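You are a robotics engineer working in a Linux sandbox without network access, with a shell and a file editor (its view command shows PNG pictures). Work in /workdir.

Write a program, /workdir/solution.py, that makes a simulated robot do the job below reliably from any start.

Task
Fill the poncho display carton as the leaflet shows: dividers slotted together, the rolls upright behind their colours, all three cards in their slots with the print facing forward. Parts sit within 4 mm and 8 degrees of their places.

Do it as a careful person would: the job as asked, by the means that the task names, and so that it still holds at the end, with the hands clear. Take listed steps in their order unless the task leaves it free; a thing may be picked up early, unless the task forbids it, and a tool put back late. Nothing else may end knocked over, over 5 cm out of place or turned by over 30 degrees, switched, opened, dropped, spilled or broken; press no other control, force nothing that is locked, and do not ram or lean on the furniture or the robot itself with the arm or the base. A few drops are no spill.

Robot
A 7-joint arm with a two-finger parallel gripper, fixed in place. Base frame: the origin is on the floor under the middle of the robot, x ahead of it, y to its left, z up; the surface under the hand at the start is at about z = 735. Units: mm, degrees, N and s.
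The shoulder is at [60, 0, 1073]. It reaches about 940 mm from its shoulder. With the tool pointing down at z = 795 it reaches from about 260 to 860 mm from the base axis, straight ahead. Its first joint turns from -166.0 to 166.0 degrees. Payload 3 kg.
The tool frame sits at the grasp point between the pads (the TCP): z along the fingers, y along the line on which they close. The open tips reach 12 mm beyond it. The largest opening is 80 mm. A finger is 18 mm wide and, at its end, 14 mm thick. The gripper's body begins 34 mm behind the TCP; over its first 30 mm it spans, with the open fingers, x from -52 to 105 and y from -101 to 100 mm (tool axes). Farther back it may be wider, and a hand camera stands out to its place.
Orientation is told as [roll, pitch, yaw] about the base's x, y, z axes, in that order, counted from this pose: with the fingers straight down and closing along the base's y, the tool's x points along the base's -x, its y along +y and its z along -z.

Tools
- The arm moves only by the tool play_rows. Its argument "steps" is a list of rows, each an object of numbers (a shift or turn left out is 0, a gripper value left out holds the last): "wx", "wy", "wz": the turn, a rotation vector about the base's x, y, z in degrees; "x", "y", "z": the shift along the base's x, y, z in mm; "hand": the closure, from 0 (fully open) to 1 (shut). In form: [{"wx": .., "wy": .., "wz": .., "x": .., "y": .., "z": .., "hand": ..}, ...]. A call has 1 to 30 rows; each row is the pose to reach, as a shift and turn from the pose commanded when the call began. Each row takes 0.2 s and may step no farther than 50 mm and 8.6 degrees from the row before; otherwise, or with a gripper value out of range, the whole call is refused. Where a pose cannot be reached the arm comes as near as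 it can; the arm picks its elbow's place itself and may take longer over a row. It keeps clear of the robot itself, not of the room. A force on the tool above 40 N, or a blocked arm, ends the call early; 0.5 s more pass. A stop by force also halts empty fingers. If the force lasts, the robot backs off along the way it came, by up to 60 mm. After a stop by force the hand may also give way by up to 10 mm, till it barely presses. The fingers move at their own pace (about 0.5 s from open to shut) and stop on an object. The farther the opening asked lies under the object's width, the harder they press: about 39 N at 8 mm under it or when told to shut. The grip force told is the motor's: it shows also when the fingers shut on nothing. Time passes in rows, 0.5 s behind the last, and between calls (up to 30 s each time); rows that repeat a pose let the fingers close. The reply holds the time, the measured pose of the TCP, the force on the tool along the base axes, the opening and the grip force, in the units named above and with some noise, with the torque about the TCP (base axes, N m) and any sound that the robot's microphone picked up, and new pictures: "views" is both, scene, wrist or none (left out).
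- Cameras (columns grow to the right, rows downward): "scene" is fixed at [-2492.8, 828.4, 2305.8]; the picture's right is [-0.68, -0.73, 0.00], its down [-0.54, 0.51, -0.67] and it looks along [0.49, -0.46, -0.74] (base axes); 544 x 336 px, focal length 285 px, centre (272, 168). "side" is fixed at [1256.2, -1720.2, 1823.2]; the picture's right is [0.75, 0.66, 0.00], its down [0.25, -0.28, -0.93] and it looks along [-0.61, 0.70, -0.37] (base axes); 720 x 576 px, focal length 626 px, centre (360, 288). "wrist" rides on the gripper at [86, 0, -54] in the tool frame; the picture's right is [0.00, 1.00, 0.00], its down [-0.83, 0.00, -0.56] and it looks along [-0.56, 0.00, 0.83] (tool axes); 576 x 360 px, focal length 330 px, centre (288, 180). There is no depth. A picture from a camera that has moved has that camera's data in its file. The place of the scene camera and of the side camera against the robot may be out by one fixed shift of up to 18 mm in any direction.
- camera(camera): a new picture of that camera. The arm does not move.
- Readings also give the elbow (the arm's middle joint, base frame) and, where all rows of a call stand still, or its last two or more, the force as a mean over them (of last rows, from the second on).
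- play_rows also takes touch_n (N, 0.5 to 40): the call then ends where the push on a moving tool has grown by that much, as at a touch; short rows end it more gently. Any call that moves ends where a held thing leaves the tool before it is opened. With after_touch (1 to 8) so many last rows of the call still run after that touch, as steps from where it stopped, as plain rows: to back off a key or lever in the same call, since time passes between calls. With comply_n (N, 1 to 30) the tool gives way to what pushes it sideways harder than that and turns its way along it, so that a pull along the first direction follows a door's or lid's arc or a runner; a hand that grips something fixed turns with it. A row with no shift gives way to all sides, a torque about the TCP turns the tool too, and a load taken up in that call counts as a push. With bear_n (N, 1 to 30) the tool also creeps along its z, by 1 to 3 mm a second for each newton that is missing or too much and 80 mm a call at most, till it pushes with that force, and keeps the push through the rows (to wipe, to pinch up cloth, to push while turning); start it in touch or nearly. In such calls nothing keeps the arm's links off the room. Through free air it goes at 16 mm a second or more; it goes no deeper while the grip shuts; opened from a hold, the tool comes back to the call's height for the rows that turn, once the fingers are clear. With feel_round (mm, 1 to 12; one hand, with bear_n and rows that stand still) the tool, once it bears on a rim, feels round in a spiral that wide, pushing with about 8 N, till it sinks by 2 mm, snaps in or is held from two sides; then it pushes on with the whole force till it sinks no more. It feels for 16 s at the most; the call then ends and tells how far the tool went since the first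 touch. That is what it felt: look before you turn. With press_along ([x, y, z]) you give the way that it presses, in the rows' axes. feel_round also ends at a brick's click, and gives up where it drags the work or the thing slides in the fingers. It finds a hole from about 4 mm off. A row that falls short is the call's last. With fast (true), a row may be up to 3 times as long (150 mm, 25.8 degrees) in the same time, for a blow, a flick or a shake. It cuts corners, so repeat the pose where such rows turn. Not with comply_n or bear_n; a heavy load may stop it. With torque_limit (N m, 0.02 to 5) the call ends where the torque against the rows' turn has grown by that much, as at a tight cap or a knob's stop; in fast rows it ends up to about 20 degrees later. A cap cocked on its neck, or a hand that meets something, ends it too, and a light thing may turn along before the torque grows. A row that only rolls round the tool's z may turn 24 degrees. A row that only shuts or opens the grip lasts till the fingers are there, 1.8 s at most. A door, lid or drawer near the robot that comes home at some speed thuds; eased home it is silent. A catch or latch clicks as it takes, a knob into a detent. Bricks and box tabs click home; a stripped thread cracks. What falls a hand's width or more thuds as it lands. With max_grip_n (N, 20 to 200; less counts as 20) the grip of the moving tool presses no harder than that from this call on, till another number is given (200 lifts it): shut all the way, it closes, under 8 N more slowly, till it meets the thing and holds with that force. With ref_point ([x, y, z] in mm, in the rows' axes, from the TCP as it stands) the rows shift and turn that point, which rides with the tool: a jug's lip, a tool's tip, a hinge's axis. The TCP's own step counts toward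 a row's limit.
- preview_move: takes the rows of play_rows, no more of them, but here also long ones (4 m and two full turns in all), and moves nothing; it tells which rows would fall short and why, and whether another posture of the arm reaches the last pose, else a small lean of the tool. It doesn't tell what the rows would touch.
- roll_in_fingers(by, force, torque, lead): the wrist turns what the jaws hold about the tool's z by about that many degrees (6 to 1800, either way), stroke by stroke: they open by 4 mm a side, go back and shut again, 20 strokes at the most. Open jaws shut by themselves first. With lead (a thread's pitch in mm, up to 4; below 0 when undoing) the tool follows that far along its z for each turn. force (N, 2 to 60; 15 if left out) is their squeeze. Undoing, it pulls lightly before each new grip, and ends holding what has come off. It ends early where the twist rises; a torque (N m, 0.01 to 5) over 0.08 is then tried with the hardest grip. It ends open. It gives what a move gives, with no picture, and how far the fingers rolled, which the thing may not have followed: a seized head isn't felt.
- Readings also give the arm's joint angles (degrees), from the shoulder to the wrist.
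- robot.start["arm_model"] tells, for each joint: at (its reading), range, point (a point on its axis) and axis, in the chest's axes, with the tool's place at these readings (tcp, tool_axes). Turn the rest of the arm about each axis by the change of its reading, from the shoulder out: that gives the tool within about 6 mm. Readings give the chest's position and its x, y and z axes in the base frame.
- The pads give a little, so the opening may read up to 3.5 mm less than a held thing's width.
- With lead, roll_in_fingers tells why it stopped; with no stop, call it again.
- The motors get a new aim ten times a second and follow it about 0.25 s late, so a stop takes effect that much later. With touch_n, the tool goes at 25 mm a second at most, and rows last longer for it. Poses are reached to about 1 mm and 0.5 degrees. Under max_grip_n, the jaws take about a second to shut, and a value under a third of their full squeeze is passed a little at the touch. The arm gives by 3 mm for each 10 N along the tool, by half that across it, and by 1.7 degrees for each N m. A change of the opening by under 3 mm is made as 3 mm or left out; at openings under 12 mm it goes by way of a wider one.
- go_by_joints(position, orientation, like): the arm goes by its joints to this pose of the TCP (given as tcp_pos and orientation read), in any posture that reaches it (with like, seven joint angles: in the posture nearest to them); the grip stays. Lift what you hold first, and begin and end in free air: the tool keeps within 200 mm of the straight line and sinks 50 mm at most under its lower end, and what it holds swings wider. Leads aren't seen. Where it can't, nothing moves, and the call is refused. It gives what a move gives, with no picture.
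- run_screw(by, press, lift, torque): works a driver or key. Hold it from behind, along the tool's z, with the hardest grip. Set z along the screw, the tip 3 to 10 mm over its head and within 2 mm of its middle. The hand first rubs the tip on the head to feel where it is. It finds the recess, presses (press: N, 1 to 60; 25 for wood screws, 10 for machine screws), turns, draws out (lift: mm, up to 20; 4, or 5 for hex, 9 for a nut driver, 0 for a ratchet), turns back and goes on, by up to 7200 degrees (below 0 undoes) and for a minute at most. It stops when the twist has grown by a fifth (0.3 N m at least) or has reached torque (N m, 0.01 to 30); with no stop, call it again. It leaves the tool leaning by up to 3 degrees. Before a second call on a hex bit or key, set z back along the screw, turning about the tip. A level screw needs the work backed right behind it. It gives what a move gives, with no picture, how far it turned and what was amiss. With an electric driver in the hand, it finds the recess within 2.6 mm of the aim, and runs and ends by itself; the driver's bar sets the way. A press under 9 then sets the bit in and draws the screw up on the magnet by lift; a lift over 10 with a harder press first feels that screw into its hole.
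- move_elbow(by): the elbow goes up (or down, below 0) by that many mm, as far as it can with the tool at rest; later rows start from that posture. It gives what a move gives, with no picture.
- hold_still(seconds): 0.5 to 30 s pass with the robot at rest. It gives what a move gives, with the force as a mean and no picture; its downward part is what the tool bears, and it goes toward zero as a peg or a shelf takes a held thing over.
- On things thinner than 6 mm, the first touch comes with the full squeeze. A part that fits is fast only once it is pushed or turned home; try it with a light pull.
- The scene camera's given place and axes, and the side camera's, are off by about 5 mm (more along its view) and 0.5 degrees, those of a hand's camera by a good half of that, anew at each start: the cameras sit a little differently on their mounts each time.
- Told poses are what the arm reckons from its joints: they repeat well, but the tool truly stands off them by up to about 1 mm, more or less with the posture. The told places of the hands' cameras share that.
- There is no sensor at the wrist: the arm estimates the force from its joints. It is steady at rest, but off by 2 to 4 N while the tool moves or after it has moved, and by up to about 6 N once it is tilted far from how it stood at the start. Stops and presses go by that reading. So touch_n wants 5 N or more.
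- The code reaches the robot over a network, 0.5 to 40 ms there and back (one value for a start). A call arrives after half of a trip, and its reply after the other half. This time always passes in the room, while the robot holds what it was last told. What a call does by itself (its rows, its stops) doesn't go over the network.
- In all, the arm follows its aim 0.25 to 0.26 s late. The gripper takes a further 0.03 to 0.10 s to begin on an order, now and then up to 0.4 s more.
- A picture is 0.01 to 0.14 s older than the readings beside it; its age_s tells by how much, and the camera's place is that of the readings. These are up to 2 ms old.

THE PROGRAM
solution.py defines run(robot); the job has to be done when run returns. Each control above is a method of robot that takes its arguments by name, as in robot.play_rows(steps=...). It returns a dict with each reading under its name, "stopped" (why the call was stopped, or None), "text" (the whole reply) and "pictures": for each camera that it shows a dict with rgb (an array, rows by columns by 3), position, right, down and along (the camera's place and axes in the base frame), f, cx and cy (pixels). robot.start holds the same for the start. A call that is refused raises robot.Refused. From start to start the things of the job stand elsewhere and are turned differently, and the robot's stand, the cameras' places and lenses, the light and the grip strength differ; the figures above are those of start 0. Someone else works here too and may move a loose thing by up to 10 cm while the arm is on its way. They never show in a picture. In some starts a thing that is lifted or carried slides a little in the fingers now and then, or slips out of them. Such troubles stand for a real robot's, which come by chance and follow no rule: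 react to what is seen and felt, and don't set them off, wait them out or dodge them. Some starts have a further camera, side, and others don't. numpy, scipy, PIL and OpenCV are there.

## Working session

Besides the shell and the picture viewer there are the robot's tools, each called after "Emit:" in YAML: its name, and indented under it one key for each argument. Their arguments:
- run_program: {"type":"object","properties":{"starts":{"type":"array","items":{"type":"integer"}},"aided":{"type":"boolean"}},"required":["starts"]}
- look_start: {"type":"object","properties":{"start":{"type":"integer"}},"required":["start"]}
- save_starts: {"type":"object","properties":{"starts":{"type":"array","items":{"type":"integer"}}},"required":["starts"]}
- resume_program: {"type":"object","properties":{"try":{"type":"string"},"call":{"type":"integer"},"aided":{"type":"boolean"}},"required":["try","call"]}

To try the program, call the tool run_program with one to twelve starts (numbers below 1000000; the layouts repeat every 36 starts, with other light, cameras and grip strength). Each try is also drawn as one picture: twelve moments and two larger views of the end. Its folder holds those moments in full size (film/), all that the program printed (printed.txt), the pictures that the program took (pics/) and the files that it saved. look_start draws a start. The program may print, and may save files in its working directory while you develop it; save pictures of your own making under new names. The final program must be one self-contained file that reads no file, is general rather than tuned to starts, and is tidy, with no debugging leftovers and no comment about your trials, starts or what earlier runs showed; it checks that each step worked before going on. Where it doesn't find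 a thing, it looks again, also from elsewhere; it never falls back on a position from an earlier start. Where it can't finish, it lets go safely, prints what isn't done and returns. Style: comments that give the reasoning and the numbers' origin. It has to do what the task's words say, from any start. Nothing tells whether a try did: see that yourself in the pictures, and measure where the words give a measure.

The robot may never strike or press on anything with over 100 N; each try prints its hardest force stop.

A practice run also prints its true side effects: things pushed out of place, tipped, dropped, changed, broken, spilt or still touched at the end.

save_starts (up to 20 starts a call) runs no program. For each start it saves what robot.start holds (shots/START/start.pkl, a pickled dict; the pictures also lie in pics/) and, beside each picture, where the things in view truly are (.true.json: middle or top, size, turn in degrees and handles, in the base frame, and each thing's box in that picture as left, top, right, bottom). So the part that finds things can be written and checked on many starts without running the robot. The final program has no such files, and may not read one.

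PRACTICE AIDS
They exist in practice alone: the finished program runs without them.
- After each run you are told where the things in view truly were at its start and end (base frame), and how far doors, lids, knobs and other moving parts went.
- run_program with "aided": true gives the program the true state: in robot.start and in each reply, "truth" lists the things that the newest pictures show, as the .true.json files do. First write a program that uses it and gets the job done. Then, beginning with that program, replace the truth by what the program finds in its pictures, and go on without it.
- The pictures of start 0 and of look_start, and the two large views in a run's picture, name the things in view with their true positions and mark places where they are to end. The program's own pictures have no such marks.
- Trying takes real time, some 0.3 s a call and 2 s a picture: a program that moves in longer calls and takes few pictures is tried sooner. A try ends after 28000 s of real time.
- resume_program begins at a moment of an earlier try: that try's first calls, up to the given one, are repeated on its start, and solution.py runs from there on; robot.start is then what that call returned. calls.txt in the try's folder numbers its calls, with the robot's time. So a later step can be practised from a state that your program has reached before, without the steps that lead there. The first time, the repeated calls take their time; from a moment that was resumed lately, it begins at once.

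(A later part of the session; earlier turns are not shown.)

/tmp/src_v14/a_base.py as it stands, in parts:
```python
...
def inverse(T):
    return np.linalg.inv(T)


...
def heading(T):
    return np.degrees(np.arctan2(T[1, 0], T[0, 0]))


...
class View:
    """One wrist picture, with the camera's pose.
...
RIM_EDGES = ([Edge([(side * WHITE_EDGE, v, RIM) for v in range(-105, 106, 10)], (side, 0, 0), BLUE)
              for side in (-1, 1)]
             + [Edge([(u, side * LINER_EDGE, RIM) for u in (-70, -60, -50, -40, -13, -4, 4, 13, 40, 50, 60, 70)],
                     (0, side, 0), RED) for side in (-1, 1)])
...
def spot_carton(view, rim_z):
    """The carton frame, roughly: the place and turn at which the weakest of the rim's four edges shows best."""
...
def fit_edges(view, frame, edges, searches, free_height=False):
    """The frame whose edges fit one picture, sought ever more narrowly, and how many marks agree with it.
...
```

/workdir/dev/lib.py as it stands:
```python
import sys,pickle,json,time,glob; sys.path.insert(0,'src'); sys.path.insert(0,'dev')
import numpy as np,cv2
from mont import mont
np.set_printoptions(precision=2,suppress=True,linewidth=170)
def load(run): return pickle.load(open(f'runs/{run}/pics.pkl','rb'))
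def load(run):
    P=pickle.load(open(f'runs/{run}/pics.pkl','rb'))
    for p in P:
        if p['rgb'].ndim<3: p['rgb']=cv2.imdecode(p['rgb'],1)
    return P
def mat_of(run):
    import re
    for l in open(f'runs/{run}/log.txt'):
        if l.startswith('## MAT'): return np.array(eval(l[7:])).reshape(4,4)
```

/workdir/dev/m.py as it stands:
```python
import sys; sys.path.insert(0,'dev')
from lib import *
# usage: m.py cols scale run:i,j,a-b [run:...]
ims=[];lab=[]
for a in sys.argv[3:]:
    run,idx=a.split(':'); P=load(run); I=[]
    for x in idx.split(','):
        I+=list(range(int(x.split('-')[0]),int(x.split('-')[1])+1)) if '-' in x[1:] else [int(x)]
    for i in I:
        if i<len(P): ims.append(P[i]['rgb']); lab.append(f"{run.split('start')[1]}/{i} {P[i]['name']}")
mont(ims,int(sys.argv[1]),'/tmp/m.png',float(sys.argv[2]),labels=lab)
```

Emit:
run_program:
  starts: [160,161,162,163,164,165,166,167]
  aided: true

```text
start 160: the program ran to its end; ended at 91 s after 53 calls; force stops 0; side effects: none; picture: runs/034_start160/film.png
truly, at the start (base frame, mm): long divider middle [237.0, 555.0, 774.0], turned -45.0 degrees; long divider middle [267.0, 585.0, 774.0], turned -45.0 degrees; short divider middle [298.0, 616.0, 774.0], turned -45.0 degrees; short divider middle [328.0, 646.0, 774.0], turned -45.0 degrees; short divider middle [359.0, 677.0, 774.0], turned -45.0 degrees; yellow poncho roll middle [690.0, 119.0, 796.0], turned -36.0 degrees; yellow poncho roll middle [748.0, 293.0, 796.0], turned -51.0 degrees; yellow poncho roll middle [583.0, 249.0, 796.0], turned -43.0 degrees; red poncho roll middle [748.0, 177.0, 796.0], turned -35.0 degrees; red poncho roll middle [806.0, 351.0, 796.0], turned -50.0 degrees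; red poncho roll middle [632.0, 293.0, 796.0], turned -69.0 degrees; blue poncho roll middle [806.0, 235.0, 796.0], turned -34.0 degrees; blue poncho roll middle [634.0, 168.0, 796.0], turned 45.0 degrees; blue poncho roll middle [690.0, 351.0, 796.0], turned -68.0 degrees; green poncho roll middle [880.0, 294.0, 796.0], turned -47.0 degrees; green poncho roll middle [690.0, 235.0, 796.0], turned -52.0 degrees
truly, at the end (base frame, mm): long divider middle [237.0, 555.0, 774.0], turned -45.0 degrees; long divider middle [267.0, 585.0, 774.0], turned -45.0 degrees; short divider middle [298.0, 616.0, 774.0], turned -45.0 degrees; short divider middle [328.0, 646.0, 774.0], turned -45.0 degrees; short divider middle [359.0, 677.0, 774.0], turned -45.0 degrees; yellow poncho roll middle [690.0, 119.0, 796.0], turned -36.0 degrees; yellow poncho roll middle [748.0, 293.0, 796.0], turned -51.0 degrees; yellow poncho roll middle [583.0, 249.0, 796.0], turned -43.0 degrees; red poncho roll middle [748.0, 177.0, 796.0], turned -35.0 degrees; red poncho roll middle [806.0, 351.0, 796.0], turned -50.0 degrees; red poncho roll middle [632.0, 293.0, 796.0], turned -69.0 degrees; blue poncho roll middle [806.0, 235.0, 796.0], turned -34.0 degrees; blue poncho roll middle [634.0, 168.0, 796.0], turned 45.0 degrees; blue poncho roll middle [690.0, 351.0, 796.0], turned -68.0 degrees; green poncho roll middle [880.0, 294.0, 796.0], turned -47.0 degrees; green poncho roll middle [690.0, 235.0, 796.0], turned -52.0 degrees
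Stopped: the views of the carton do not agree.
Not done: back long divider, front long divider, left short divider, middle short divider, right short divider, back yellow roll, middle yellow roll, front yellow roll, back red roll, middle red roll, front red roll, back blue roll, middle blue roll, front blue roll, back green roll, middle green roll, front green roll, header card, ONE SIZE card, NEW card.

start 161: the program ran to its end; ended at 1241 s after 644 calls; force stops 0; side effects: none; picture: runs/034_start161/film.png
truly, at the start (base frame, mm): long divider middle [25.0, 555.0, 774.0], turned -45.0 degrees; long divider middle [55.0, 585.0, 774.0], turned -45.0 degrees; short divider middle [86.0, 616.0, 774.0], turned -45.0 degrees; short divider middle [116.0, 646.0, 774.0], turned -45.0 degrees; short divider middle [146.0, 677.0, 774.0], turned -45.0 degrees; yellow poncho roll middle [478.0, 119.0, 796.0], turned -36.0 degrees; yellow poncho roll middle [536.0, 293.0, 796.0], turned -51.0 degrees; yellow poncho roll middle [362.0, 235.0, 796.0], turned -70.0 degrees; red poncho roll middle [536.0, 177.0, 796.0], turned -35.0 degrees; red poncho roll middle [594.0, 351.0, 796.0], turned -50.0 degrees; red poncho roll middle [420.0, 293.0, 796.0], turned -69.0 degrees; blue poncho roll middle [594.0, 235.0, 796.0], turned -34.0 degrees; blue poncho roll middle [420.0, 177.0, 796.0], turned -53.0 degrees; blue poncho roll middle [478.0, 351.0, 796.0], turned -68.0 degrees; green poncho roll middle [652.0, 293.0, 796.0], turned -33.0 degrees; green poncho roll middle [478.0, 235.0, 796.0], turned -52.0 degrees
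truly, at the end (base frame, mm): long divider middle [348.0, 487.0, 778.0], turned -45.0 degrees; long divider middle [311.0, 449.0, 778.0], turned -45.0 degrees; short divider middle [292.0, 505.0, 778.0], turned -135.0 degrees; short divider middle [330.0, 469.0, 778.0], turned -135.0 degrees; short divider middle [367.0, 431.0, 778.0], turned -135.0 degrees; yellow poncho roll middle [273.0, 524.0, 800.0], turned -36.0 degrees; yellow poncho roll middle [237.0, 489.0, 800.0], turned -48.0 degrees; yellow poncho roll middle [310.0, 562.0, 800.0], turned -70.0 degrees; red poncho roll middle [310.0, 486.0, 800.0], turned -35.0 degrees; red poncho roll middle [274.0, 449.0, 800.0], turned -50.0 degrees; red poncho roll middle [348.0, 524.0, 800.0], turned -71.0 degrees; blue poncho roll middle [311.0, 412.0, 800.0], turned -34.0 degrees; blue poncho roll middle [386.0, 486.0, 800.0], turned -55.0 degrees; blue poncho roll middle [348.0, 448.0, 800.0], turned -68.0 degrees; green poncho roll middle [351.0, 376.0, 800.0], turned -36.0 degrees; green poncho roll middle [423.0, 449.0, 800.0], turned -56.0 degrees
The carton is filled.

start 162: the program ran to its end; ended at 3867 s after 1525 calls; force stops 0; side effects: none; picture: runs/034_start162/film.png
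truly, at the start (base frame, mm): long divider middle [131.0, 449.0, 774.0], turned -45.0 degrees; long divider middle [161.0, 479.0, 774.0], turned -45.0 degrees; short divider middle [192.0, 510.0, 774.0], turned -45.0 degrees; short divider middle [222.0, 540.0, 774.0], turned -45.0 degrees; short divider middle [252.0, 571.0, 774.0], turned -45.0 degrees; yellow poncho roll middle [581.0, -3.0, 796.0], turned -139.0 degrees; yellow poncho roll middle [642.0, 187.0, 796.0], turned -51.0 degrees; yellow poncho roll middle [468.0, 129.0, 796.0], turned -70.0 degrees; red poncho roll middle [653.0, 56.0, 796.0], turned 75.0 degrees; red poncho roll middle [700.0, 245.0, 796.0], turned -50.0 degrees; red poncho roll middle [526.0, 187.0, 796.0], turned -69.0 degrees; blue poncho roll middle [700.0, 129.0, 796.0], turned -34.0 degrees; blue poncho roll middle [526.0, 71.0, 796.0], turned -53.0 degrees; blue poncho roll middle [584.0, 245.0, 796.0], turned -68.0 degrees; green poncho roll middle [758.0, 187.0, 796.0], turned -33.0 degrees; green poncho roll middle [584.0, 129.0, 796.0], turned -52.0 degrees
truly, at the end (base frame, mm): long divider middle [456.0, 378.0, 778.0], turned -44.0 degrees; long divider middle [419.0, 340.0, 778.0], turned -44.0 degrees; short divider middle [400.0, 396.0, 778.0], turned -134.0 degrees; short divider middle [437.0, 359.0, 778.0], turned -134.0 degrees; short divider middle [476.0, 322.0, 778.0], turned -134.0 degrees; yellow poncho roll middle [380.0, 416.0, 800.0], turned -139.0 degrees; yellow poncho roll middle [344.0, 379.0, 800.0], turned -49.0 degrees; yellow poncho roll middle [417.0, 452.0, 800.0], turned -69.0 degrees; red poncho roll middle [418.0, 377.0, 800.0], turned 76.0 degrees; red poncho roll middle [381.0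, 340.0, 800.0], turned -49.0 degrees; red poncho roll middle [455.0, 416.0, 800.0], turned -68.0 degrees; blue poncho roll middle [419.0, 303.0, 800.0], turned -33.0 degrees; blue poncho roll middle [492.0, 379.0, 800.0], turned -52.0 degrees; blue poncho roll middle [456.0, 341.0, 800.0], turned -67.0 degrees; green poncho roll middle [460.0, 267.0, 800.0], turned -35.0 degrees; green poncho roll middle [531.0, 342.0, 800.0], turned -51.0 degrees
The carton is filled.

start 163: the program ran to its end; ended at 1364 s after 627 calls; force stops 0; side effects: none; picture: runs/034_start163/film.png
truly, at the start (base frame, mm): long divider middle [166.0, 626.0, 774.0], turned -45.0 degrees; long divider middle [197.0, 656.0, 774.0], turned -45.0 degrees; short divider middle [227.0, 687.0, 774.0], turned -45.0 degrees; short divider middle [257.0, 717.0, 774.0], turned -45.0 degrees; short divider middle [288.0, 747.0, 774.0], turned -45.0 degrees; yellow poncho roll middle [619.0, 189.0, 796.0], turned -36.0 degrees; yellow poncho roll middle [677.0, 363.0, 796.0], turned -51.0 degrees; yellow poncho roll middle [503.0, 305.0, 796.0], turned -70.0 degrees; red poncho roll middle [677.0, 247.0, 796.0], turned -35.0 degrees; red poncho roll middle [735.0, 421.0, 796.0], turned -50.0 degrees; red poncho roll middle [561.0, 363.0, 796.0], turned -69.0 degrees; blue poncho roll middle [735.0, 305.0, 796.0], turned -34.0 degrees; blue poncho roll middle [561.0, 247.0, 796.0], turned -53.0 degrees; blue poncho roll middle [619.0, 421.0, 796.0], turned -68.0 degrees; green poncho roll middle [807.0, 375.0, 796.0], turned -33.0 degrees; green poncho roll middle [619.0, 305.0, 796.0], turned -52.0 degrees
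truly, at the end (base frame, mm): long divider middle [490.0, 556.0, 778.0], turned -45.0 degrees; long divider middle [453.0, 519.0, 778.0], turned -45.0 degrees; short divider middle [434.0, 574.0, 778.0], turned -135.0 degrees; short divider middle [471.0, 537.0, 778.0], turned -134.0 degrees; short divider middle [509.0, 500.0, 778.0], turned -135.0 degrees; yellow poncho roll middle [415.0, 593.0, 800.0], turned -35.0 degrees; yellow poncho roll middle [378.0, 555.0, 800.0], turned -51.0 degrees; yellow poncho roll middle [452.0, 630.0, 800.0], turned -70.0 degrees; red poncho roll middle [452.0, 555.0, 800.0], turned -34.0 degrees; red poncho roll middle [415.0, 518.0, 800.0], turned -50.0 degrees; red poncho roll middle [490.0, 594.0, 800.0], turned -69.0 degrees; blue poncho roll middle [452.0, 481.0, 800.0], turned -34.0 degrees; blue poncho roll middle [527.0, 556.0, 800.0], turned -53.0 degrees; blue poncho roll middle [490.0, 518.0, 800.0], turned -68.0 degrees; green poncho roll middle [490.0, 443.0, 800.0], turned 79.0 degrees; green poncho roll middle [565.0, 519.0, 800.0], turned -52.0 degrees
Stopped: the ONE SIZE card lies where the fingers can neither get under it nor push it.
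Not done: ONE SIZE card, NEW card.

start 164: the program ran to its end; ended at 1442 s after 716 calls; force stops 0; side effects: none; picture: runs/034_start164/film.png
truly, at the start (base frame, mm): long divider middle [60.0, 590.0, 774.0], turned -45.0 degrees; long divider middle [91.0, 621.0, 774.0], turned -45.0 degrees; short divider middle [121.0, 651.0, 774.0], turned -45.0 degrees; short divider middle [151.0, 682.0, 774.0], turned -45.0 degrees; short divider middle [182.0, 712.0, 774.0], turned -45.0 degrees; yellow poncho roll middle [511.0, 141.0, 796.0], turned 24.0 degrees; yellow poncho roll middle [571.0, 328.0, 796.0], turned -51.0 degrees; yellow poncho roll middle [397.0, 270.0, 796.0], turned -70.0 degrees; red poncho roll middle [571.0, 212.0, 796.0], turned -35.0 degrees; red poncho roll middle [629.0, 386.0, 796.0], turned -50.0 degrees; red poncho roll middle [455.0, 328.0, 796.0], turned -69.0 degrees; blue poncho roll middle [641.0, 273.0, 796.0], turned 58.0 degrees; blue poncho roll middle [455.0, 212.0, 796.0], turned -53.0 degrees; blue poncho roll middle [513.0, 386.0, 796.0], turned -68.0 degrees; green poncho roll middle [687.0, 328.0, 796.0], turned -33.0 degrees; green poncho roll middle [513.0, 270.0, 796.0], turned -52.0 degrees
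truly, at the end (base frame, mm): long divider middle [383.0, 524.0, 778.0], turned -45.0 degrees; long divider middle [345.0, 486.0, 778.0], turned -45.0 degrees; short divider middle [327.0, 543.0, 778.0], turned -135.0 degrees; short divider middle [365.0, 505.0, 778.0], turned -135.0 degrees; yellow poncho roll middle [308.0, 561.0, 800.0], turned 24.0 degrees; yellow poncho roll middle [270.0, 524.0, 800.0], turned -51.0 degrees; yellow poncho roll middle [345.0, 598.0, 800.0], turned -70.0 degrees; red poncho roll middle [346.0, 523.0, 800.0], turned -35.0 degrees; red poncho roll middle [308.0, 486.0, 800.0], turned -50.0 degrees; red poncho roll middle [383.0, 561.0, 800.0], turned -69.0 degrees; blue poncho roll middle [345.0, 448.0, 800.0], turned 58.0 degrees; blue poncho roll middle [421.0, 523.0, 800.0], turned -53.0 degrees; blue poncho roll middle [383.0, 486.0, 800.0], turned -68.0 degrees; green poncho roll middle [383.0, 410.0, 800.0], turned -33.0 degrees; green poncho roll middle [458.0, 485.0, 800.0], turned -52.0 degrees; green poncho roll middle [420.0, 448.0, 800.0], turned -67.0 degrees
Stopped: the ONE SIZE card lies where the fingers can neither get under it nor push it.
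Not done: ONE SIZE card, NEW card.

start 165: the program ran to its end; ended at 2030 s after 891 calls; force stops 0; side effects: none; picture: runs/034_start165/film.png
truly, at the start (base frame, mm): long divider middle [60.0, 520.0, 774.0], turned -45.0 degrees; long divider middle [91.0, 550.0, 774.0], turned -45.0 degrees; short divider middle [121.0, 581.0, 774.0], turned -45.0 degrees; short divider middle [151.0, 611.0, 774.0], turned -45.0 degrees; short divider middle [182.0, 641.0, 774.0], turned -45.0 degrees; yellow poncho roll middle [513.0, 83.0, 796.0], turned -36.0 degrees; yellow poncho roll middle [593.0, 252.0, 796.0], turned -164.0 degrees; yellow poncho roll middle [397.0, 199.0, 796.0], turned -70.0 degrees; red poncho roll middle [571.0, 141.0, 796.0], turned -35.0 degrees; red poncho roll middle [629.0, 315.0, 796.0], turned -50.0 degrees; red poncho roll middle [455.0, 257.0, 796.0], turned -69.0 degrees; blue poncho roll middle [653.0, 197.0, 796.0], turned -120.0 degrees; blue poncho roll middle [455.0, 141.0, 796.0], turned -53.0 degrees; blue poncho roll middle [513.0, 315.0, 796.0], turned -68.0 degrees; green poncho roll middle [709.0, 257.0, 796.0], turned 41.0 degrees; green poncho roll middle [513.0, 199.0, 796.0], turned -52.0 degrees
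truly, at the end (base frame, mm): long divider middle [384.0, 452.0, 778.0], turned -45.0 degrees; long divider middle [347.0, 415.0, 778.0], turned -45.0 degrees; short divider middle [329.0, 471.0, 778.0], turned -135.0 degrees; short divider middle [366.0, 433.0, 778.0], turned -135.0 degrees; short divider middle [403.0, 395.0, 778.0], turned -135.0 degrees; yellow poncho roll middle [310.0, 489.0, 800.0], turned -36.0 degrees; yellow poncho roll middle [271.0, 452.0, 800.0], turned -97.0 degrees; yellow poncho roll middle [347.0, 527.0, 800.0], turned -70.0 degrees; red poncho roll middle [347.0, 452.0, 800.0], turned -35.0 degrees; red poncho roll middle [309.0, 415.0, 800.0], turned -51.0 degrees; red poncho roll middle [384.0, 489.0, 800.0], turned -69.0 degrees; blue poncho roll middle [347.0, 377.0, 800.0], turned -120.0 degrees; blue poncho roll middle [422.0, 452.0, 800.0], turned -57.0 degrees; blue poncho roll middle [384.0, 415.0, 800.0], turned -69.0 degrees; green poncho roll middle [387.0, 341.0, 800.0], turned 56.0 degrees; green poncho roll middle [460.0, 414.0, 800.0], turned -52.0 degrees
The carton is filled.

start 166: the program ran to its end; ended at 4425 s after 1809 calls; force stops 0; side effects: none; picture: runs/034_start166/film.png
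truly, at the start (base frame, mm): long divider middle [95.0, 626.0, 774.0], turned -45.0 degrees; long divider middle [126.0, 656.0, 774.0], turned -45.0 degrees; short divider middle [156.0, 687.0, 774.0], turned -45.0 degrees; short divider middle [187.0, 717.0, 774.0], turned -45.0 degrees; short divider middle [217.0, 747.0, 774.0], turned -45.0 degrees; yellow poncho roll middle [549.0, 189.0, 796.0], turned -36.0 degrees; yellow poncho roll middle [607.0, 363.0, 796.0], turned -51.0 degrees; yellow poncho roll middle [428.0, 317.0, 796.0], turned 11.0 degrees; red poncho roll middle [607.0, 247.0, 796.0], turned -35.0 degrees; red poncho roll middle [646.0, 416.0, 796.0], turned -139.0 degrees; red poncho roll middle [491.0, 363.0, 796.0], turned -69.0 degrees; blue poncho roll middle [665.0, 305.0, 796.0], turned -34.0 degrees; blue poncho roll middle [491.0, 247.0, 796.0], turned -53.0 degrees; blue poncho roll middle [549.0, 421.0, 796.0], turned -68.0 degrees; green poncho roll middle [723.0, 363.0, 796.0], turned -33.0 degrees; green poncho roll middle [538.0, 301.0, 796.0], turned -112.0 degrees
truly, at the end (base frame, mm): long divider middle [419.0, 558.0, 778.0], turned -45.0 degrees; long divider middle [382.0, 521.0, 778.0], turned -45.0 degrees; short divider middle [363.0, 577.0, 778.0], turned -136.0 degrees; short divider middle [401.0, 539.0, 778.0], turned -136.0 degrees; short divider middle [437.0, 502.0, 778.0], turned -135.0 degrees; yellow poncho roll middle [345.0, 597.0, 800.0], turned -36.0 degrees; yellow poncho roll middle [307.0, 560.0, 800.0], turned -51.0 degrees; yellow poncho roll middle [383.0, 634.0, 800.0], turned 11.0 degrees; red poncho roll middle [381.0, 559.0, 800.0], turned -35.0 degrees; red poncho roll middle [344.0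, 522.0, 800.0], turned -140.0 degrees; red poncho roll middle [420.0, 595.0, 800.0], turned -70.0 degrees; blue poncho roll middle [419.0, 521.0, 800.0], turned -34.0 degrees; blue poncho roll middle [457.0, 558.0, 800.0], turned -53.0 degrees; blue poncho roll middle [381.0, 484.0, 800.0], turned 146.0 degrees; green poncho roll middle [421.0, 447.0, 800.0], turned -38.0 degrees; green poncho roll middle [494.0, 520.0, 800.0], turned -111.0 degrees
The carton is filled.

start 167: the program ran to its end; ended at 2152 s after 899 calls; force stops 0; side effects: none; picture: runs/034_start167/film.png
truly, at the start (base frame, mm): long divider middle [-11.0, 590.0, 774.0], turned -45.0 degrees; long divider middle [20.0, 621.0, 774.0], turned -45.0 degrees; short divider middle [50.0, 651.0, 774.0], turned -45.0 degrees; short divider middle [81.0, 682.0, 774.0], turned -45.0 degrees; short divider middle [111.0, 712.0, 774.0], turned -45.0 degrees; yellow poncho roll middle [450.0, 148.0, 796.0], turned 34.0 degrees; yellow poncho roll middle [501.0, 328.0, 796.0], turned -51.0 degrees; yellow poncho roll middle [327.0, 270.0, 796.0], turned -70.0 degrees; red poncho roll middle [501.0, 212.0, 796.0], turned -35.0 degrees; red poncho roll middle [559.0, 386.0, 796.0], turned -50.0 degrees; red poncho roll middle [385.0, 328.0, 796.0], turned -69.0 degrees; blue poncho roll middle [559.0, 270.0, 796.0], turned -34.0 degrees; blue poncho roll middle [385.0, 212.0, 796.0], turned -53.0 degrees; blue poncho roll middle [443.0, 386.0, 796.0], turned -68.0 degrees; green poncho roll middle [617.0, 328.0, 796.0], turned -33.0 degrees; green poncho roll middle [443.0, 270.0, 796.0], turned -52.0 degrees
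truly, at the end (base frame, mm): long divider middle [311.0, 523.0, 778.0], turned -45.0 degrees; long divider middle [273.0, 485.0, 778.0], turned -45.0 degrees; short divider middle [255.0, 542.0, 778.0], turned -135.0 degrees; short divider middle [329.0, 467.0, 778.0], turned -135.0 degrees; yellow poncho roll middle [236.0, 560.0, 800.0], turned 34.0 degrees; yellow poncho roll middle [199.0, 523.0, 800.0], turned -51.0 degrees; yellow poncho roll middle [275.0, 597.0, 800.0], turned -70.0 degrees; red poncho roll middle [273.0, 522.0, 800.0], turned -35.0 degrees; red poncho roll middle [237.0, 485.0, 800.0], turned -50.0 degrees; red poncho roll middle [311.0, 561.0, 800.0], turned -69.0 degrees; blue poncho roll middle [274.0, 448.0, 800.0], turned -34.0 degrees; blue poncho roll middle [349.0, 523.0, 800.0], turned -53.0 degrees; blue poncho roll middle [311.0, 484.0, 800.0], turned -68.0 degrees; green poncho roll middle [312.0, 410.0, 800.0], turned -33.0 degrees; green poncho roll middle [386.0, 486.0, 800.0], turned -52.0 degrees; green poncho roll middle [348.0, 448.0, 800.0], turned -67.0 degrees
Stopped: the ONE SIZE card lies where the fingers can neither get under it nor push it.
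Not done: ONE SIZE card, NEW card.
```

```bash
cd /workdir; grep "^## " runs/034_start160/log.txt | cut -c1-120; grep -h "^## cal" runs/0[1-3]*/log.txt | awk '{print $3, $4}' | sort -k2 -n | uniq -c | tail -14 | tr '\n' ';'; python3 dev/m.py 3 0.7 034_start160:0,1,2,4,6,8
```

```text
## spot 21
## spot 24
## spot 24
      6 8 0.21;      3 8 0.22;      3 8 0.23;      1 6 0.24;      1 8 0.24;      2 8 0.25;      1 7 0.26;      1 8 0.26;      2 8 0.27;      1 8 0.28;      1 8 0.31;      1 8 0.34;      1 8 0.35;      1 8 0.36;
```

View /tmp/m.png

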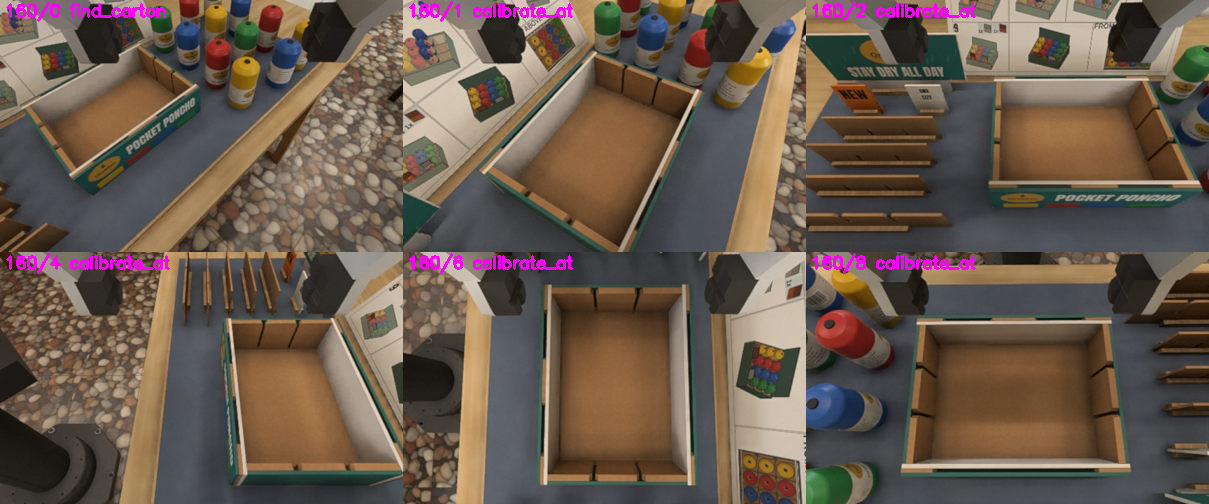

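```bash
cd /workdir && cat > /tmp/c.py <<'EOF'
import sys; sys.path.insert(0,'dev')
from lib import *
exec(open('src/a_base.py').read())
P=load('034_start160'); V=lambda p:View(p,p['tool'],np.eye(4))
for k in (0,9):
  for p in P[k+1:k+9]:
    v=V(p); c,a=fit_edges(v,p['bench'],RIM_EDGES,(8.,3.,1.5),True); d=inverse(p['bench'])@c
    c2,a2=fit_edges(v,spot_carton(v,809),RIM_EDGES,(5.,2.),True); d2=inverse(p['bench'])@c2
    print(a,d[:3,3].round(1),round(heading(d),1),'| spot',a2,d2[:3,3].round(1),round(heading(d2),1))
  print(P[k+1]['bench'][:3,3])
EOF
python3 /tmp/c.py
```

```text
22 [0.2 2.5 2.3] -0.0 | spot 22 [0.2 2.5 2.3] -0.0
24 [ 2.4 -5.   3.5] 0.1 | spot 24 [ 2.5 -5.1  3.4] 0.1
22 [ 3.5 -4.8  0.7] 0.0 | spot 23 [ 3.5 -4.8  0.7] 0.1
13 [ 2.3 -3.9  2.1] -0.1 | spot 22 [14.  -4.2  3.4] 0.0
0 [-0.  -3.6  1.1] -0.0 | spot 24 [14.7 -3.8  1.6] -0.1
0 [ 0.  -3.5  4.5] 0.1 | spot 24 [14.2 -3.6  4.9] 0.1
0 [ 0. -0.  0.] 0.0 | spot 24 [13.   7.9  2.4] 0.1
0 [3.9 7.7 4.4] 0.0 | spot 24 [12.8  7.7  4.3] 0.1
[535.77 462.62 744.12]
2 [-3.6 -5.1 -1.6] 0.0 | spot 23 [-12.5  -5.2  -1.9] -0.1
0 [0. 0. 0.] -0.0 | spot 23 [-10.3 -12.8  -0.6] -0.1
0 [-2.9  0.  -2.9] 0.1 | spot 23 [ -9.6 -12.9  -3.2] -0.0
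0 [ 1.1 -0.  -0.1] -0.0 | spot 24 [  1.3 -11.6  -0.7] -0.1
0 [ 1.9 -0.  -2.2] -0.3 | spot 24 [  1.8 -11.2  -2.6] -0.3
0 [ 1.7 -0.   0.6] -0.0 | spot 24 [  1.7 -11.3   0.6] -0.0
24 [ 0.4  0.1 -2. ] -0.1 | spot 24 [ 0.3  0.1 -2. ] -0.1
24 [ 0.1 -0.2 -0.4] 0.0 | spot 24 [ 0.1 -0.2 -0.4] 0.0
[539.33 477.1  748.39]
```

```bash
cd /workdir; ls; ls dev; cat dev/final.sh dev/build.sh; wc -l src/*
```

```text
__pycache__
cases
dev
pics
runs
shots
solution.py
src
start0
again.py
base.py
bench.py
build.sh
cal.py
cal0.py
calx.py
crop.py
ed.py
edge.py
fall.py
fall2.py
fall3.py
fallr.py
feas.py
final.sh
hdr.py
hue.py
inhand.py
instand.py
kin.py
layouts.py
lib.py
m.py
mkcases.py
mont.py
moved.py
names.py
ortho.py
plan.py
rec.py
resc.py
rollp.py
sheets.py
sum.py
tr.py
ways.py
x_a.py
x_b.py
x_c.py
x_drop.py
x_exp2.py
x_exp3.py
x_exp4.py
x_reach.py
x_rec.py
x_ref.py
x_res.py
x_st.py
#!/bin/bash
cd /workdir; cat src/a_base.py src/b_find.py src/b2_fallen.py src/c_job.py src/d_mend.py | grep -v "^ *log(" > solution.py; python3 -m py_compile solution.py; awk 'length>120{print FILENAME": "FNR}' solution.py; wc -l solution.py
#!/bin/bash
cd /workdir; cat src/a_base.py src/b_find.py src/b2_fallen.py src/c_job.py src/d_mend.py $@ src/z_dev.py > solution.py; python3 -m py_compile solution.py
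   457 src/a_base.py
   176 src/b2_fallen.py
   154 src/b_find.py
   540 src/c_job.py
   616 src/d_mend.py
    41 src/z_dev.py
  1984 total
```

```bash
cd /workdir; cat src/a_base.py
```

```text
"""Fill the poncho display carton as its leaflet shows.

The leaflet's order is kept: the two long dividers, the three short ones slotted over them, the rolls by colour
from left to right (yellow, red, blue, green), the header card, the ONE SIZE card and the NEW card.

The slots leave about half a millimetre of play, and the cameras' told places are several millimetres off. So the
wrist camera is first calibrated on the carton's rim, and the carton is measured anew before each part goes in.
Parts are lowered with a limit on the force, and the depth at which they stop tells whether they are home. A part
that slips out of the fingers is searched for and brought back to where the ordinary steps can take it.

Units are mm, degrees and N. Poses are 4 x 4 matrices in the base frame, unless a comment names another:
  carton  origin on the mat under the carton's middle; u (its x) toward its back, v (its y) to the left
  mat     the same axes, but tied to the mat with its stands; the carton is loose and may move against it
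  foot    a part's own frame: origin in the middle of its underside, z up; a sheet's x is its normal
A "sheet" is a divider or a card, and a "grip" is the tool's pose in a part's foot frame. Sizes of the parts and of
the mat are those of the kit, measured in calibrated pictures and by touch; those of the robot are from its
description and from robot.start["arm_model"].
"""
from collections import Counter, namedtuple
from contextlib import suppress
from functools import partial
from itertools import product
from operator import itemgetter

import cv2
import numpy as np
from scipy.optimize import least_squares
from scipy.spatial import cKDTree
from scipy.spatial.transform import Rotation


class Trouble(Exception):
    """A step did not work out; the text says which."""


class Lost(Trouble):
    """The held thing has left the fingers."""


class Stuck(Trouble):
    """Trying again would not help."""


# ---------------------------------------------------------------- geometry

first = itemgetter(0)


def pose(x=0.0, y=0.0, z=0.0, rx=0.0, ry=0.0, rz=0.0):
    """A pose that is turned about x, y, z in that order, then shifted. Arrays give a stack of poses."""
    values = np.stack(np.broadcast_arrays(x, y, z, rx, ry, rz), -1)
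    T = np.zeros((*values.shape[:-1], 4, 4))
    T[..., :3, :3] = Rotation.from_euler('xyz', values[..., 3:], degrees=True).as_matrix()
    T[..., :3, 3], T[..., 3, 3] = values[..., :3], 1.0
    return T


def apply(T, points):
    return np.asarray(points, float) @ T[:3, :3].T + T[:3, 3]


def inverse(T):
    return np.linalg.inv(T)


def unit(vector):
    return np.asarray(vector, float) / np.linalg.norm(vector)


def wrap(angle, middle=0.0):
    return (angle - middle + 180.0) % 360.0 - 180.0 + middle


def heading(T):
    return np.degrees(np.arctan2(T[1, 0], T[0, 0]))


def raised(T, by):
    return pose(z=by) @ T


def difference(start, goal):
    """The shift and the rotation vector from one pose to another."""
    return goal[:3, 3] - start[:3, 3], Rotation.from_matrix(goal[:3, :3] @ start[:3, :3].T).as_rotvec(degrees=True)


def between(start, goal, part):
    shift, turn = difference(start, goal)
    T = pose(*(start[:3, 3] + part * shift))
    T[:3, :3] = Rotation.from_rotvec(part * turn, degrees=True).as_matrix() @ start[:3, :3]
    return T


def unlike(tool, others, distance):
    """Whether a tool pose differs from all the others by that distance, or by 18 degrees in direction."""
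    return all(np.linalg.norm((tool - other)[:3, 3]) > distance or tool[:3, 2] @ other[:3, 2] < 0.95
               for other in others)


def nearest_on_path(path, T):
    options = []
    for start, goal in zip(path, path[1:]):
        way = goal[:3, 3] - start[:3, 3]
        options.append(between(start, goal, np.clip(way @ (T - start)[:3, 3] / (way @ way + 1e-9), 0, 1)))
    return min(options, key=lambda option: np.linalg.norm((option - T)[:3, 3]))


def shift_grid(half_x, half_y, pitch):
    """A grid of points in the x-y plane, round the origin."""
    x, y = (np.arange(-half, half + pitch / 2, pitch) for half in (half_x, half_y))
    return np.stack([*np.meshgrid(x, y, indexing='ij'), np.zeros((len(x), len(y)))], -1)


# ---------------------------------------------------------------- the arm

DOWN = np.diag([-1.0, 1.0, -1.0, 1.0])          # the tool's pose at orientation [0, 0, 0]
SHOULDER = np.array([60.0, 0.0, 1073.0])
WRIST_IN_TOOL = np.array([0.0, 0.0, -210.4])    # the point of the last axis that is level with the sixth
WRIST_OFFSET, FOREARM, UPPER_ARM = 88.0, 392.8, 326.6
STRETCH_LIMIT = 710.0                           # the two links' length, less a margin for the elbow's stop


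def wrist_of(tool):
    """How far the arm has to stretch for a tool pose, and the angles of its last two joints there.

    This takes the fifth joint as straight, so that the arm is a plane triangle. The forearm's axis is set
    off from that triangle's side by 12 degrees.
    """
    x, y, z = (SHOULDER - tool[:3, 3]) @ tool[:3, :3] - WRIST_IN_TOOL
    aside = np.hypot(x, y) - WRIST_OFFSET
    stretch = np.hypot(aside, z)
    at_wrist = np.arccos(np.clip((FOREARM ** 2 - UPPER_ARM ** 2 + stretch ** 2) / (2 * FOREARM * stretch), -1, 1))
    return stretch, np.degrees(np.arctan2(aside, -z) - at_wrist) - 12.0, wrap(-np.degrees(np.arctan2(y, x)), -45.0)


def reachable(tool):
    """Whether the wrist stays off the robot's own column, and its joints some degrees within their ranges."""
    stretch, sixth, seventh = wrist_of(tool)
    off_base = np.hypot(*apply(tool, WRIST_IN_TOOL)[:2]) > 240.0
    return off_base and 230.0 <= stretch <= STRETCH_LIMIT and -27.0 <= sixth <= 170.0 and -203.0 <= seventh <= 115.0


def within_reach(tool):
    """The pose, drawn toward the shoulder on its level as far as it takes to reach it."""
    inward = unit([*(SHOULDER - tool[:3, 3])[:2], 0.0])
    for distance in range(0, 200, 5):
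        nearer = pose(*(distance * inward)) @ tool
        if wrist_of(nearer)[0] <= STRETCH_LIMIT:
            break
    return nearer


def dipped(tool):
    """The pose for a move by the joints. A hand that points ahead has its wrist near a stop, so it is dipped."""
    lean = np.degrees(np.arccos(np.clip(-tool[2, 2], -1, 1)))
    turned = tool.copy()
    if lean > 48:
        turn = (lean - 30) * unit(np.cross(tool[:3, 2], (0, 0, -1)))
        turned[:3, :3] = Rotation.from_rotvec(turn, degrees=True).as_matrix() @ tool[:3, :3]
    return turned


def hand_boxes(opening):
    """The hand's half on its +y side, as boxes in the tool frame: fingertip, finger, body, camera, wrist."""
    pad = opening / 2
    return np.array([((-9, pad, -8), (9, pad + 15, 12)), ((-11, pad, -34), (11, pad + 24, -8)),
                     ((-52, 0, -120), (33, 101, -34)), ((33, 0, -120), (105, 50, -38)),
                     ((-55, 0, -270), (55, 55, -120))])


def hand_corners(tool, opening):
    half = np.array([corner for box in hand_boxes(opening) for corner in product(*box.T)])
    return apply(tool, np.vstack([half, half * (1, -1, 1)]))


def room_for(tool, opening, points):
    """The least distance from the hand to some points."""
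    seen = apply(inverse(tool), points)
    seen[:, 1] = np.abs(seen[:, 1])
    return min(np.linalg.norm(np.maximum(low - seen, seen - high).clip(0), axis=1).min()
               for low, high in hand_boxes(opening))


class Arm:
    """Moves the tool to poses, watches over what it holds and takes the wrist camera's pictures."""

    def __init__(self, robot):
        self.robot = robot
        self.mount = np.eye(4)      # the wrist camera's true pose against its told one
        self.held_width = None
        self.unreached = []         # poses of which the arm fell short
        self.note(robot.start)
        self.aim = self.tool        # the commanded pose, from which the rows count

    def note(self, reply):
        self.reply = reply
        self.tool = pose(*reply['tcp_pos'], *reply['orientation']) @ DOWN
        self.opening = reply['gripper_width']
        self.stopped = reply.get('stopped')

    def check_hold(self):
        left = 'left the tool' in (self.stopped or '')
        if left:
            self.aim = self.tool
        if self.held_width is not None and (left or self.opening < 0.3 * self.held_width):
            self.held_width = None
            raise Lost('it slipped out of the fingers')

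    def move(self, *path, step=40.0, opening=None, rest=0, **options):
        """Go through the poses in straight lines, then rest for some rows. False if the robot stopped on the way."""
        poses, last = [], self.aim
        for goal in path:
            # A row may step 50 mm and 8.6 degrees, and a call may have 30 rows.
            shift, turn = difference(last, goal)
            count = int(max(np.linalg.norm(shift) / step, np.linalg.norm(turn) / 7.0)) + 1
            poses += [between(last, goal, part) for part in np.arange(1, count + 1) / count]
            last = goal
        poses += [last] * rest
        for index in range(0, len(poses), 30):
            batch, rows = poses[index:index + 30], []
            for T in batch:
                values = np.concatenate(difference(self.aim, T)).tolist()
                rows.append(dict(zip(('x', 'y', 'z', 'wx', 'wy', 'wz'), values)))
                if opening is not None:
                    rows[-1]['hand'] = max(0.0, 1.0 - opening / 80.0)
            self.note(self.robot.play_rows(steps=rows, **options))
            self.aim = nearest_on_path([self.aim] + batch, self.tool) if self.stopped else batch[-1]
            if not self.stopped and np.linalg.norm((self.tool - self.aim)[:3, 3]) > 10.0:
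                self.aim, self.stopped = self.tool, 'short of its aim'
                self.unreached.append(batch[-1])
            self.check_hold()
            if self.stopped:
                return False
        return True

    def swing(self, goal):
        """Go by the joints through free air. This sets the elbow upright, which wanders off in long rows."""
        wrist = apply(goal, WRIST_IN_TOOL) - SHOULDER
        like = [np.degrees(np.arctan2(wrist[1], wrist[0])), 20, 0, 110, 0, 55, wrist_of(goal)[2]]
        turn = Rotation.from_matrix((goal @ DOWN)[:3, :3]).as_euler('xyz', degrees=True)
        try:
            self.note(self.robot.go_by_joints(position=goal[:3, 3].tolist(), orientation=turn.tolist(),
                                              like=[float(angle) for angle in like]))
        except self.robot.Refused:
            log('REFUSED')
            # Go in rows instead, turning the way round that keeps the last joint within its range.
            long_way = abs(like[6] - wrist_of(self.aim)[2]) > 180
            return self.move(between(self.aim, goal, 0.5) @ pose(rz=180 * long_way), goal)
        self.aim = self.tool if self.stopped else goal
        self.check_hold()
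        return not self.stopped

    def bear_down(self, shift):
        """Go sideways by a little while pressing down, with twice the error of the force reading."""
        self.note(self.robot.play_rows(steps=[{'x': float(shift[0]), 'y': float(shift[1])}] * 2,
                                       bear_n=8, press_along=[0, 0, -1]))
        self.aim = self.tool
        self.check_hold()

    def set_jaws(self, opening, squeeze=200):
        """Open or shut at rest; such a row lasts until the fingers are there."""
        self.held_width = None
        if abs(self.opening - opening) > 1.0:
            self.move(rest=1, opening=opening, max_grip_n=squeeze)

    def grasp(self, width, squeeze):
        """Shut the jaws; True if they hold something of that width. The pads give by up to 3.5 mm."""
        self.set_jaws(0, squeeze)
        if max(1.0, width - 4.0) < self.opening < width + 2.0:
            self.held_width = self.opening
        return self.held_width is not None

    def look(self):
        """A wrist picture. It is older than the readings, so the arm first rests for two rows."""
        self.move(rest=2, views='wrist')
        return View(self.reply['pictures']['wrist'], self.tool, self.mount)


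# ---------------------------------------------------------------- pictures

CAMERA_IN_TOOL = np.array([86.0, 0.0, -54.0])
CAMERA_TILT = 34.2
RED, GREEN, BLUE = 0, 1, 2


class View:
    """One wrist picture, with the camera's pose.

    Colours are compared as ratios (differences of logarithms), because light and colour cast vary.
    The 10 levels that are added before each logarithm keep the grain of dark pixels out.
    """

    def __init__(self, picture, tool, mount):
        self.rgb = np.asarray(picture['rgb'], np.float32)
        self.focal = picture['f']
        self.centre = np.array([picture['cx'], picture['cy']]) - 0.5    # counted from the first pixel's middle
        axes = np.array([picture['right'], picture['down'], picture['along']]).T
        self.told = pose(*apply(tool, CAMERA_IN_TOOL))
        self.told[:3, :3] = Rotation.from_matrix(axes).as_matrix()
        self.camera = self.told @ mount

    def project(self, points, camera=None):
        seen = apply(inverse(self.camera if camera is None else camera), points)
        return self.centre + self.focal * seen[..., :2] / np.maximum(seen[..., 2:], 1.0)

    def colours(self, points):
        """The colours at a grid of points; NaN outside the picture."""
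        pixels = self.project(points).astype(np.float32)
        flat = pixels.reshape(-1, pixels.shape[-2], 2)
        found = cv2.remap(self.rgb, flat[..., 0], flat[..., 1], cv2.INTER_LINEAR,
                          borderMode=cv2.BORDER_CONSTANT, borderValue=(np.nan,) * 3)
        return found.reshape(*pixels.shape[:-1], 3)

    def plan(self, frame, half_x, half_y, pitch):
        """The picture as a map of the frame's x-y plane, with the x of its rows and the y of its columns."""
        grid = shift_grid(half_x, half_y, pitch)
        return self.colours(apply(frame, grid)), grid[:, 0, 0], grid[0, :, 1]

    def on_level(self, pixel, z):
        """Where the ray through a pixel meets the level z."""
        ray = self.camera[:3, :3] @ [*((np.asarray(pixel) - self.centre) / self.focal), 1.0]
        return self.camera[:3, 3] + ray * (z - self.camera[2, 3]) / ray[2]


def looking_at(target, yaw, distance, pitch=0.0):
    """The tool pose that has the target in the middle of the wrist picture."""
    tool = pose(rz=yaw) @ pose(ry=pitch) @ DOWN
    tilt = np.radians(CAMERA_TILT)
    spot = CAMERA_IN_TOOL + distance * np.array([-np.sin(tilt), 0.0, np.cos(tilt)])
    tool[:3, 3] = target - tool[:3, :3] @ spot
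    return tool


def shifted(image, rows, columns):
    """image[r + rows, c + columns] at each place r, c; 0 beyond the border."""
    move = np.float32([[1, 0, -columns], [0, 1, -rows]])
    return cv2.warpAffine(image, move, image.shape[1::-1])


def fall_along(view, frame, spots, across, along, channel, search):
    """Where one colour channel falls most steeply across a line, within `search` mm of each of the spots.

    Gives the offsets along `across` and the falls (log ratio over 2.4 mm), 0 where none is seen.
    The profiles are sampled every 0.1 mm, and reach 15 samples beyond the search on each side.
    """
    offsets = np.arange(-search - 1.5, search + 1.55, 0.1)
    grid = (spots[:, None, None] + np.linspace(-1, 1, 7)[:, None, None] * along + offsets[:, None] * across)
    level = view.colours(apply(frame, grid))[..., channel].mean(1)
    whole = np.isfinite(level).all(1)
    level = np.nan_to_num(level)
    slope = -np.gradient(cv2.GaussianBlur(level, (0, 1), 4.0, borderType=cv2.BORDER_REPLICATE), axis=1)
    best = 15 + slope[:, 15:-15].argmax(1)
    index = np.arange(len(spots))
    fall = np.log((level[index, best - 12] + 10) / (level[index, best + 12] + 10))
    inside = (best > 15) & (best < len(offsets) - 16)
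    return offsets[best], np.where(whole & inside, fall, 0.0)


# ---------------------------------------------------------------- seeing the carton and the mat

TABLE = 735.0           # the table's height in the base frame
TABLE_TO_MAT = 11.0     # the mat lies on a board
RIM = 63.0              # the carton's height
# Four edges on the rim keep their contrast in any light: the outer ones of the white strips in the long walls,
# where blue falls, and of the brown liner in the short walls, where red falls toward the green skin.
# The liner's spots leave out the places where the dividers meet it.
WHITE_EDGE, LINER_EDGE = 82.0, 111.3
Edge = namedtuple('Edge', 'spots across channel')
RIM_EDGES = ([Edge([(side * WHITE_EDGE, v, RIM) for v in range(-105, 106, 10)], (side, 0, 0), BLUE)
              for side in (-1, 1)]
             + [Edge([(u, side * LINER_EDGE, RIM) for u in (-70, -60, -50, -40, -13, -4, 4, 13, 40, 50, 60, 70)],
                     (0, side, 0), RED) for side in (-1, 1)])
# The mat's front and left edges, where the wooden board gives way to blue.
MAT_EDGES = [Edge([(-181.5, v, 0) for v in range(10, 401, 15)], (1, 0, 0), RED),
             Edge([(u, 415.0, 0) for u in range(-170, 101, 15)], (0, -1, 0), RED)]


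def spot_carton(view, rim_z):
    """The carton frame, roughly: the place and turn at which the weakest of the rim's four edges shows best."""
    middle = view.on_level(view.centre, rim_z)
    matches, pitch = [], 2.0
    for yaw in range(0, 180, 2):
        frame = pose(*middle, rz=yaw)
        colours, x, y = view.plan(frame, 400, 400, pitch)
        level = np.log(colours + 10)
        blue, green = level[..., BLUE].copy(), level[..., GREEN] - level[..., RED]
        score = np.inf
        for side in (-1, 1):
            # Each contrast is averaged along its wall, over 210 and 140 mm.
            white = np.clip(np.nan_to_num(blue - shifted(blue, 2 * side, 0)), -0.5, 0.5)
            white = cv2.dilate(cv2.blur(white, (105, 1)), np.ones((3, 1)))
            liner = np.clip(np.nan_to_num(green - shifted(green, 0, -2 * side)), -0.5, 0.5)
            liner = cv2.dilate(cv2.blur(liner, (1, 71)), np.ones((1, 3)))
            score = np.minimum(score, np.minimum(shifted(white, side * (WHITE_EDGE - 2) / pitch, 0),
                                                 shifted(liner, 0, side * (LINER_EDGE + 2) / pitch)))
        row, column = np.unravel_index(score.argmax(), score.shape)
        matches.append((score[row, column], frame @ pose(x[row], y[column], -RIM)))
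    carton = max(matches, key=first)[1]
    # The rim looks the same from behind; the carton's front is the side toward the robot.
    return carton if carton[:2, 0] @ carton[:2, 3] > 0 else carton @ pose(rz=180)


def edge_marks(view, frame, edges, search):
    """Pixels where an edge shows with a contrast of a quarter or more, each with its edge's point and direction."""
    marks = []
    for spots, across, channel in edges:
        spots, across = np.array(spots, float), np.array(across)
        along = np.abs(across[[1, 0, 2]])
        offset, fall = fall_along(view, frame, spots, across, 4.0 * along, channel, search)
        pixels = view.project(apply(frame, spots + offset[:, None] * across))
        marks += [(*pixel, *spot, *along) for pixel, spot in zip(pixels[fall > 0.25], spots[fall > 0.25])]
    return np.array(marks).reshape(-1, 8)


def mark_errors(view, camera, frame, marks):
    """How many pixels each mark lies beside its edge."""
    start = view.project(apply(frame, marks[:, 2:5]), camera)
    way = view.project(apply(frame, marks[:, 2:5] + marks[:, 5:]), camera) - start
    off = marks[:, :2] - start
    return (way[:, 0] * off[:, 1] - way[:, 1] * off[:, 0]) / np.linalg.norm(way, axis=1)


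def fit_edges(view, frame, edges, searches, free_height=False):
    """The frame whose edges fit one picture, sought ever more narrowly, and how many marks agree with it.

    The count is that of the edges along x or of those along y, whichever is less. The loss is a robust one,
    as fingers and parts hide stretches of the edges.
    """
    for search in searches:
        marks = edge_marks(view, frame, edges, search)
        if len(marks) < 12:
            return frame, 0

        def moved(p):
            return frame @ pose(p[0], p[1], p[3] * free_height, rz=p[2])

        fit = least_squares(lambda p: np.r_[mark_errors(view, view.camera, moved(p), marks), 0.02 * p],
                            np.zeros(4), loss='soft_l1', f_scale=0.3)
        frame = moved(fit.x)
    return frame, int(marks[np.abs(fit.fun[:-4]) < 0.8, 5:7].sum(0).min())


def fit_mount(views, cartons):
    """The camera's true place on its mount, the carton frame and the median error, from several views of the rim."""
    marks = [edge_marks(view, carton, RIM_EDGES, 1.5) for view, carton in zip(views, cartons)]

    def unpack(p):
        return pose(*p[:6]), cartons[0] @ pose(*p[6:9], rz=p[9])

    def errors(p):
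        mount, carton = unpack(p)
        return np.concatenate([mark_errors(view, view.told @ mount, carton, seen)
                               for view, seen in zip(views, marks)])

    fit = least_squares(errors, np.zeros(10), loss='soft_l1', f_scale=0.3)
    fit = least_squares(errors, fit.x, loss='cauchy', f_scale=0.4)
    return *unpack(fit.x), np.median(np.abs(fit.fun))
```

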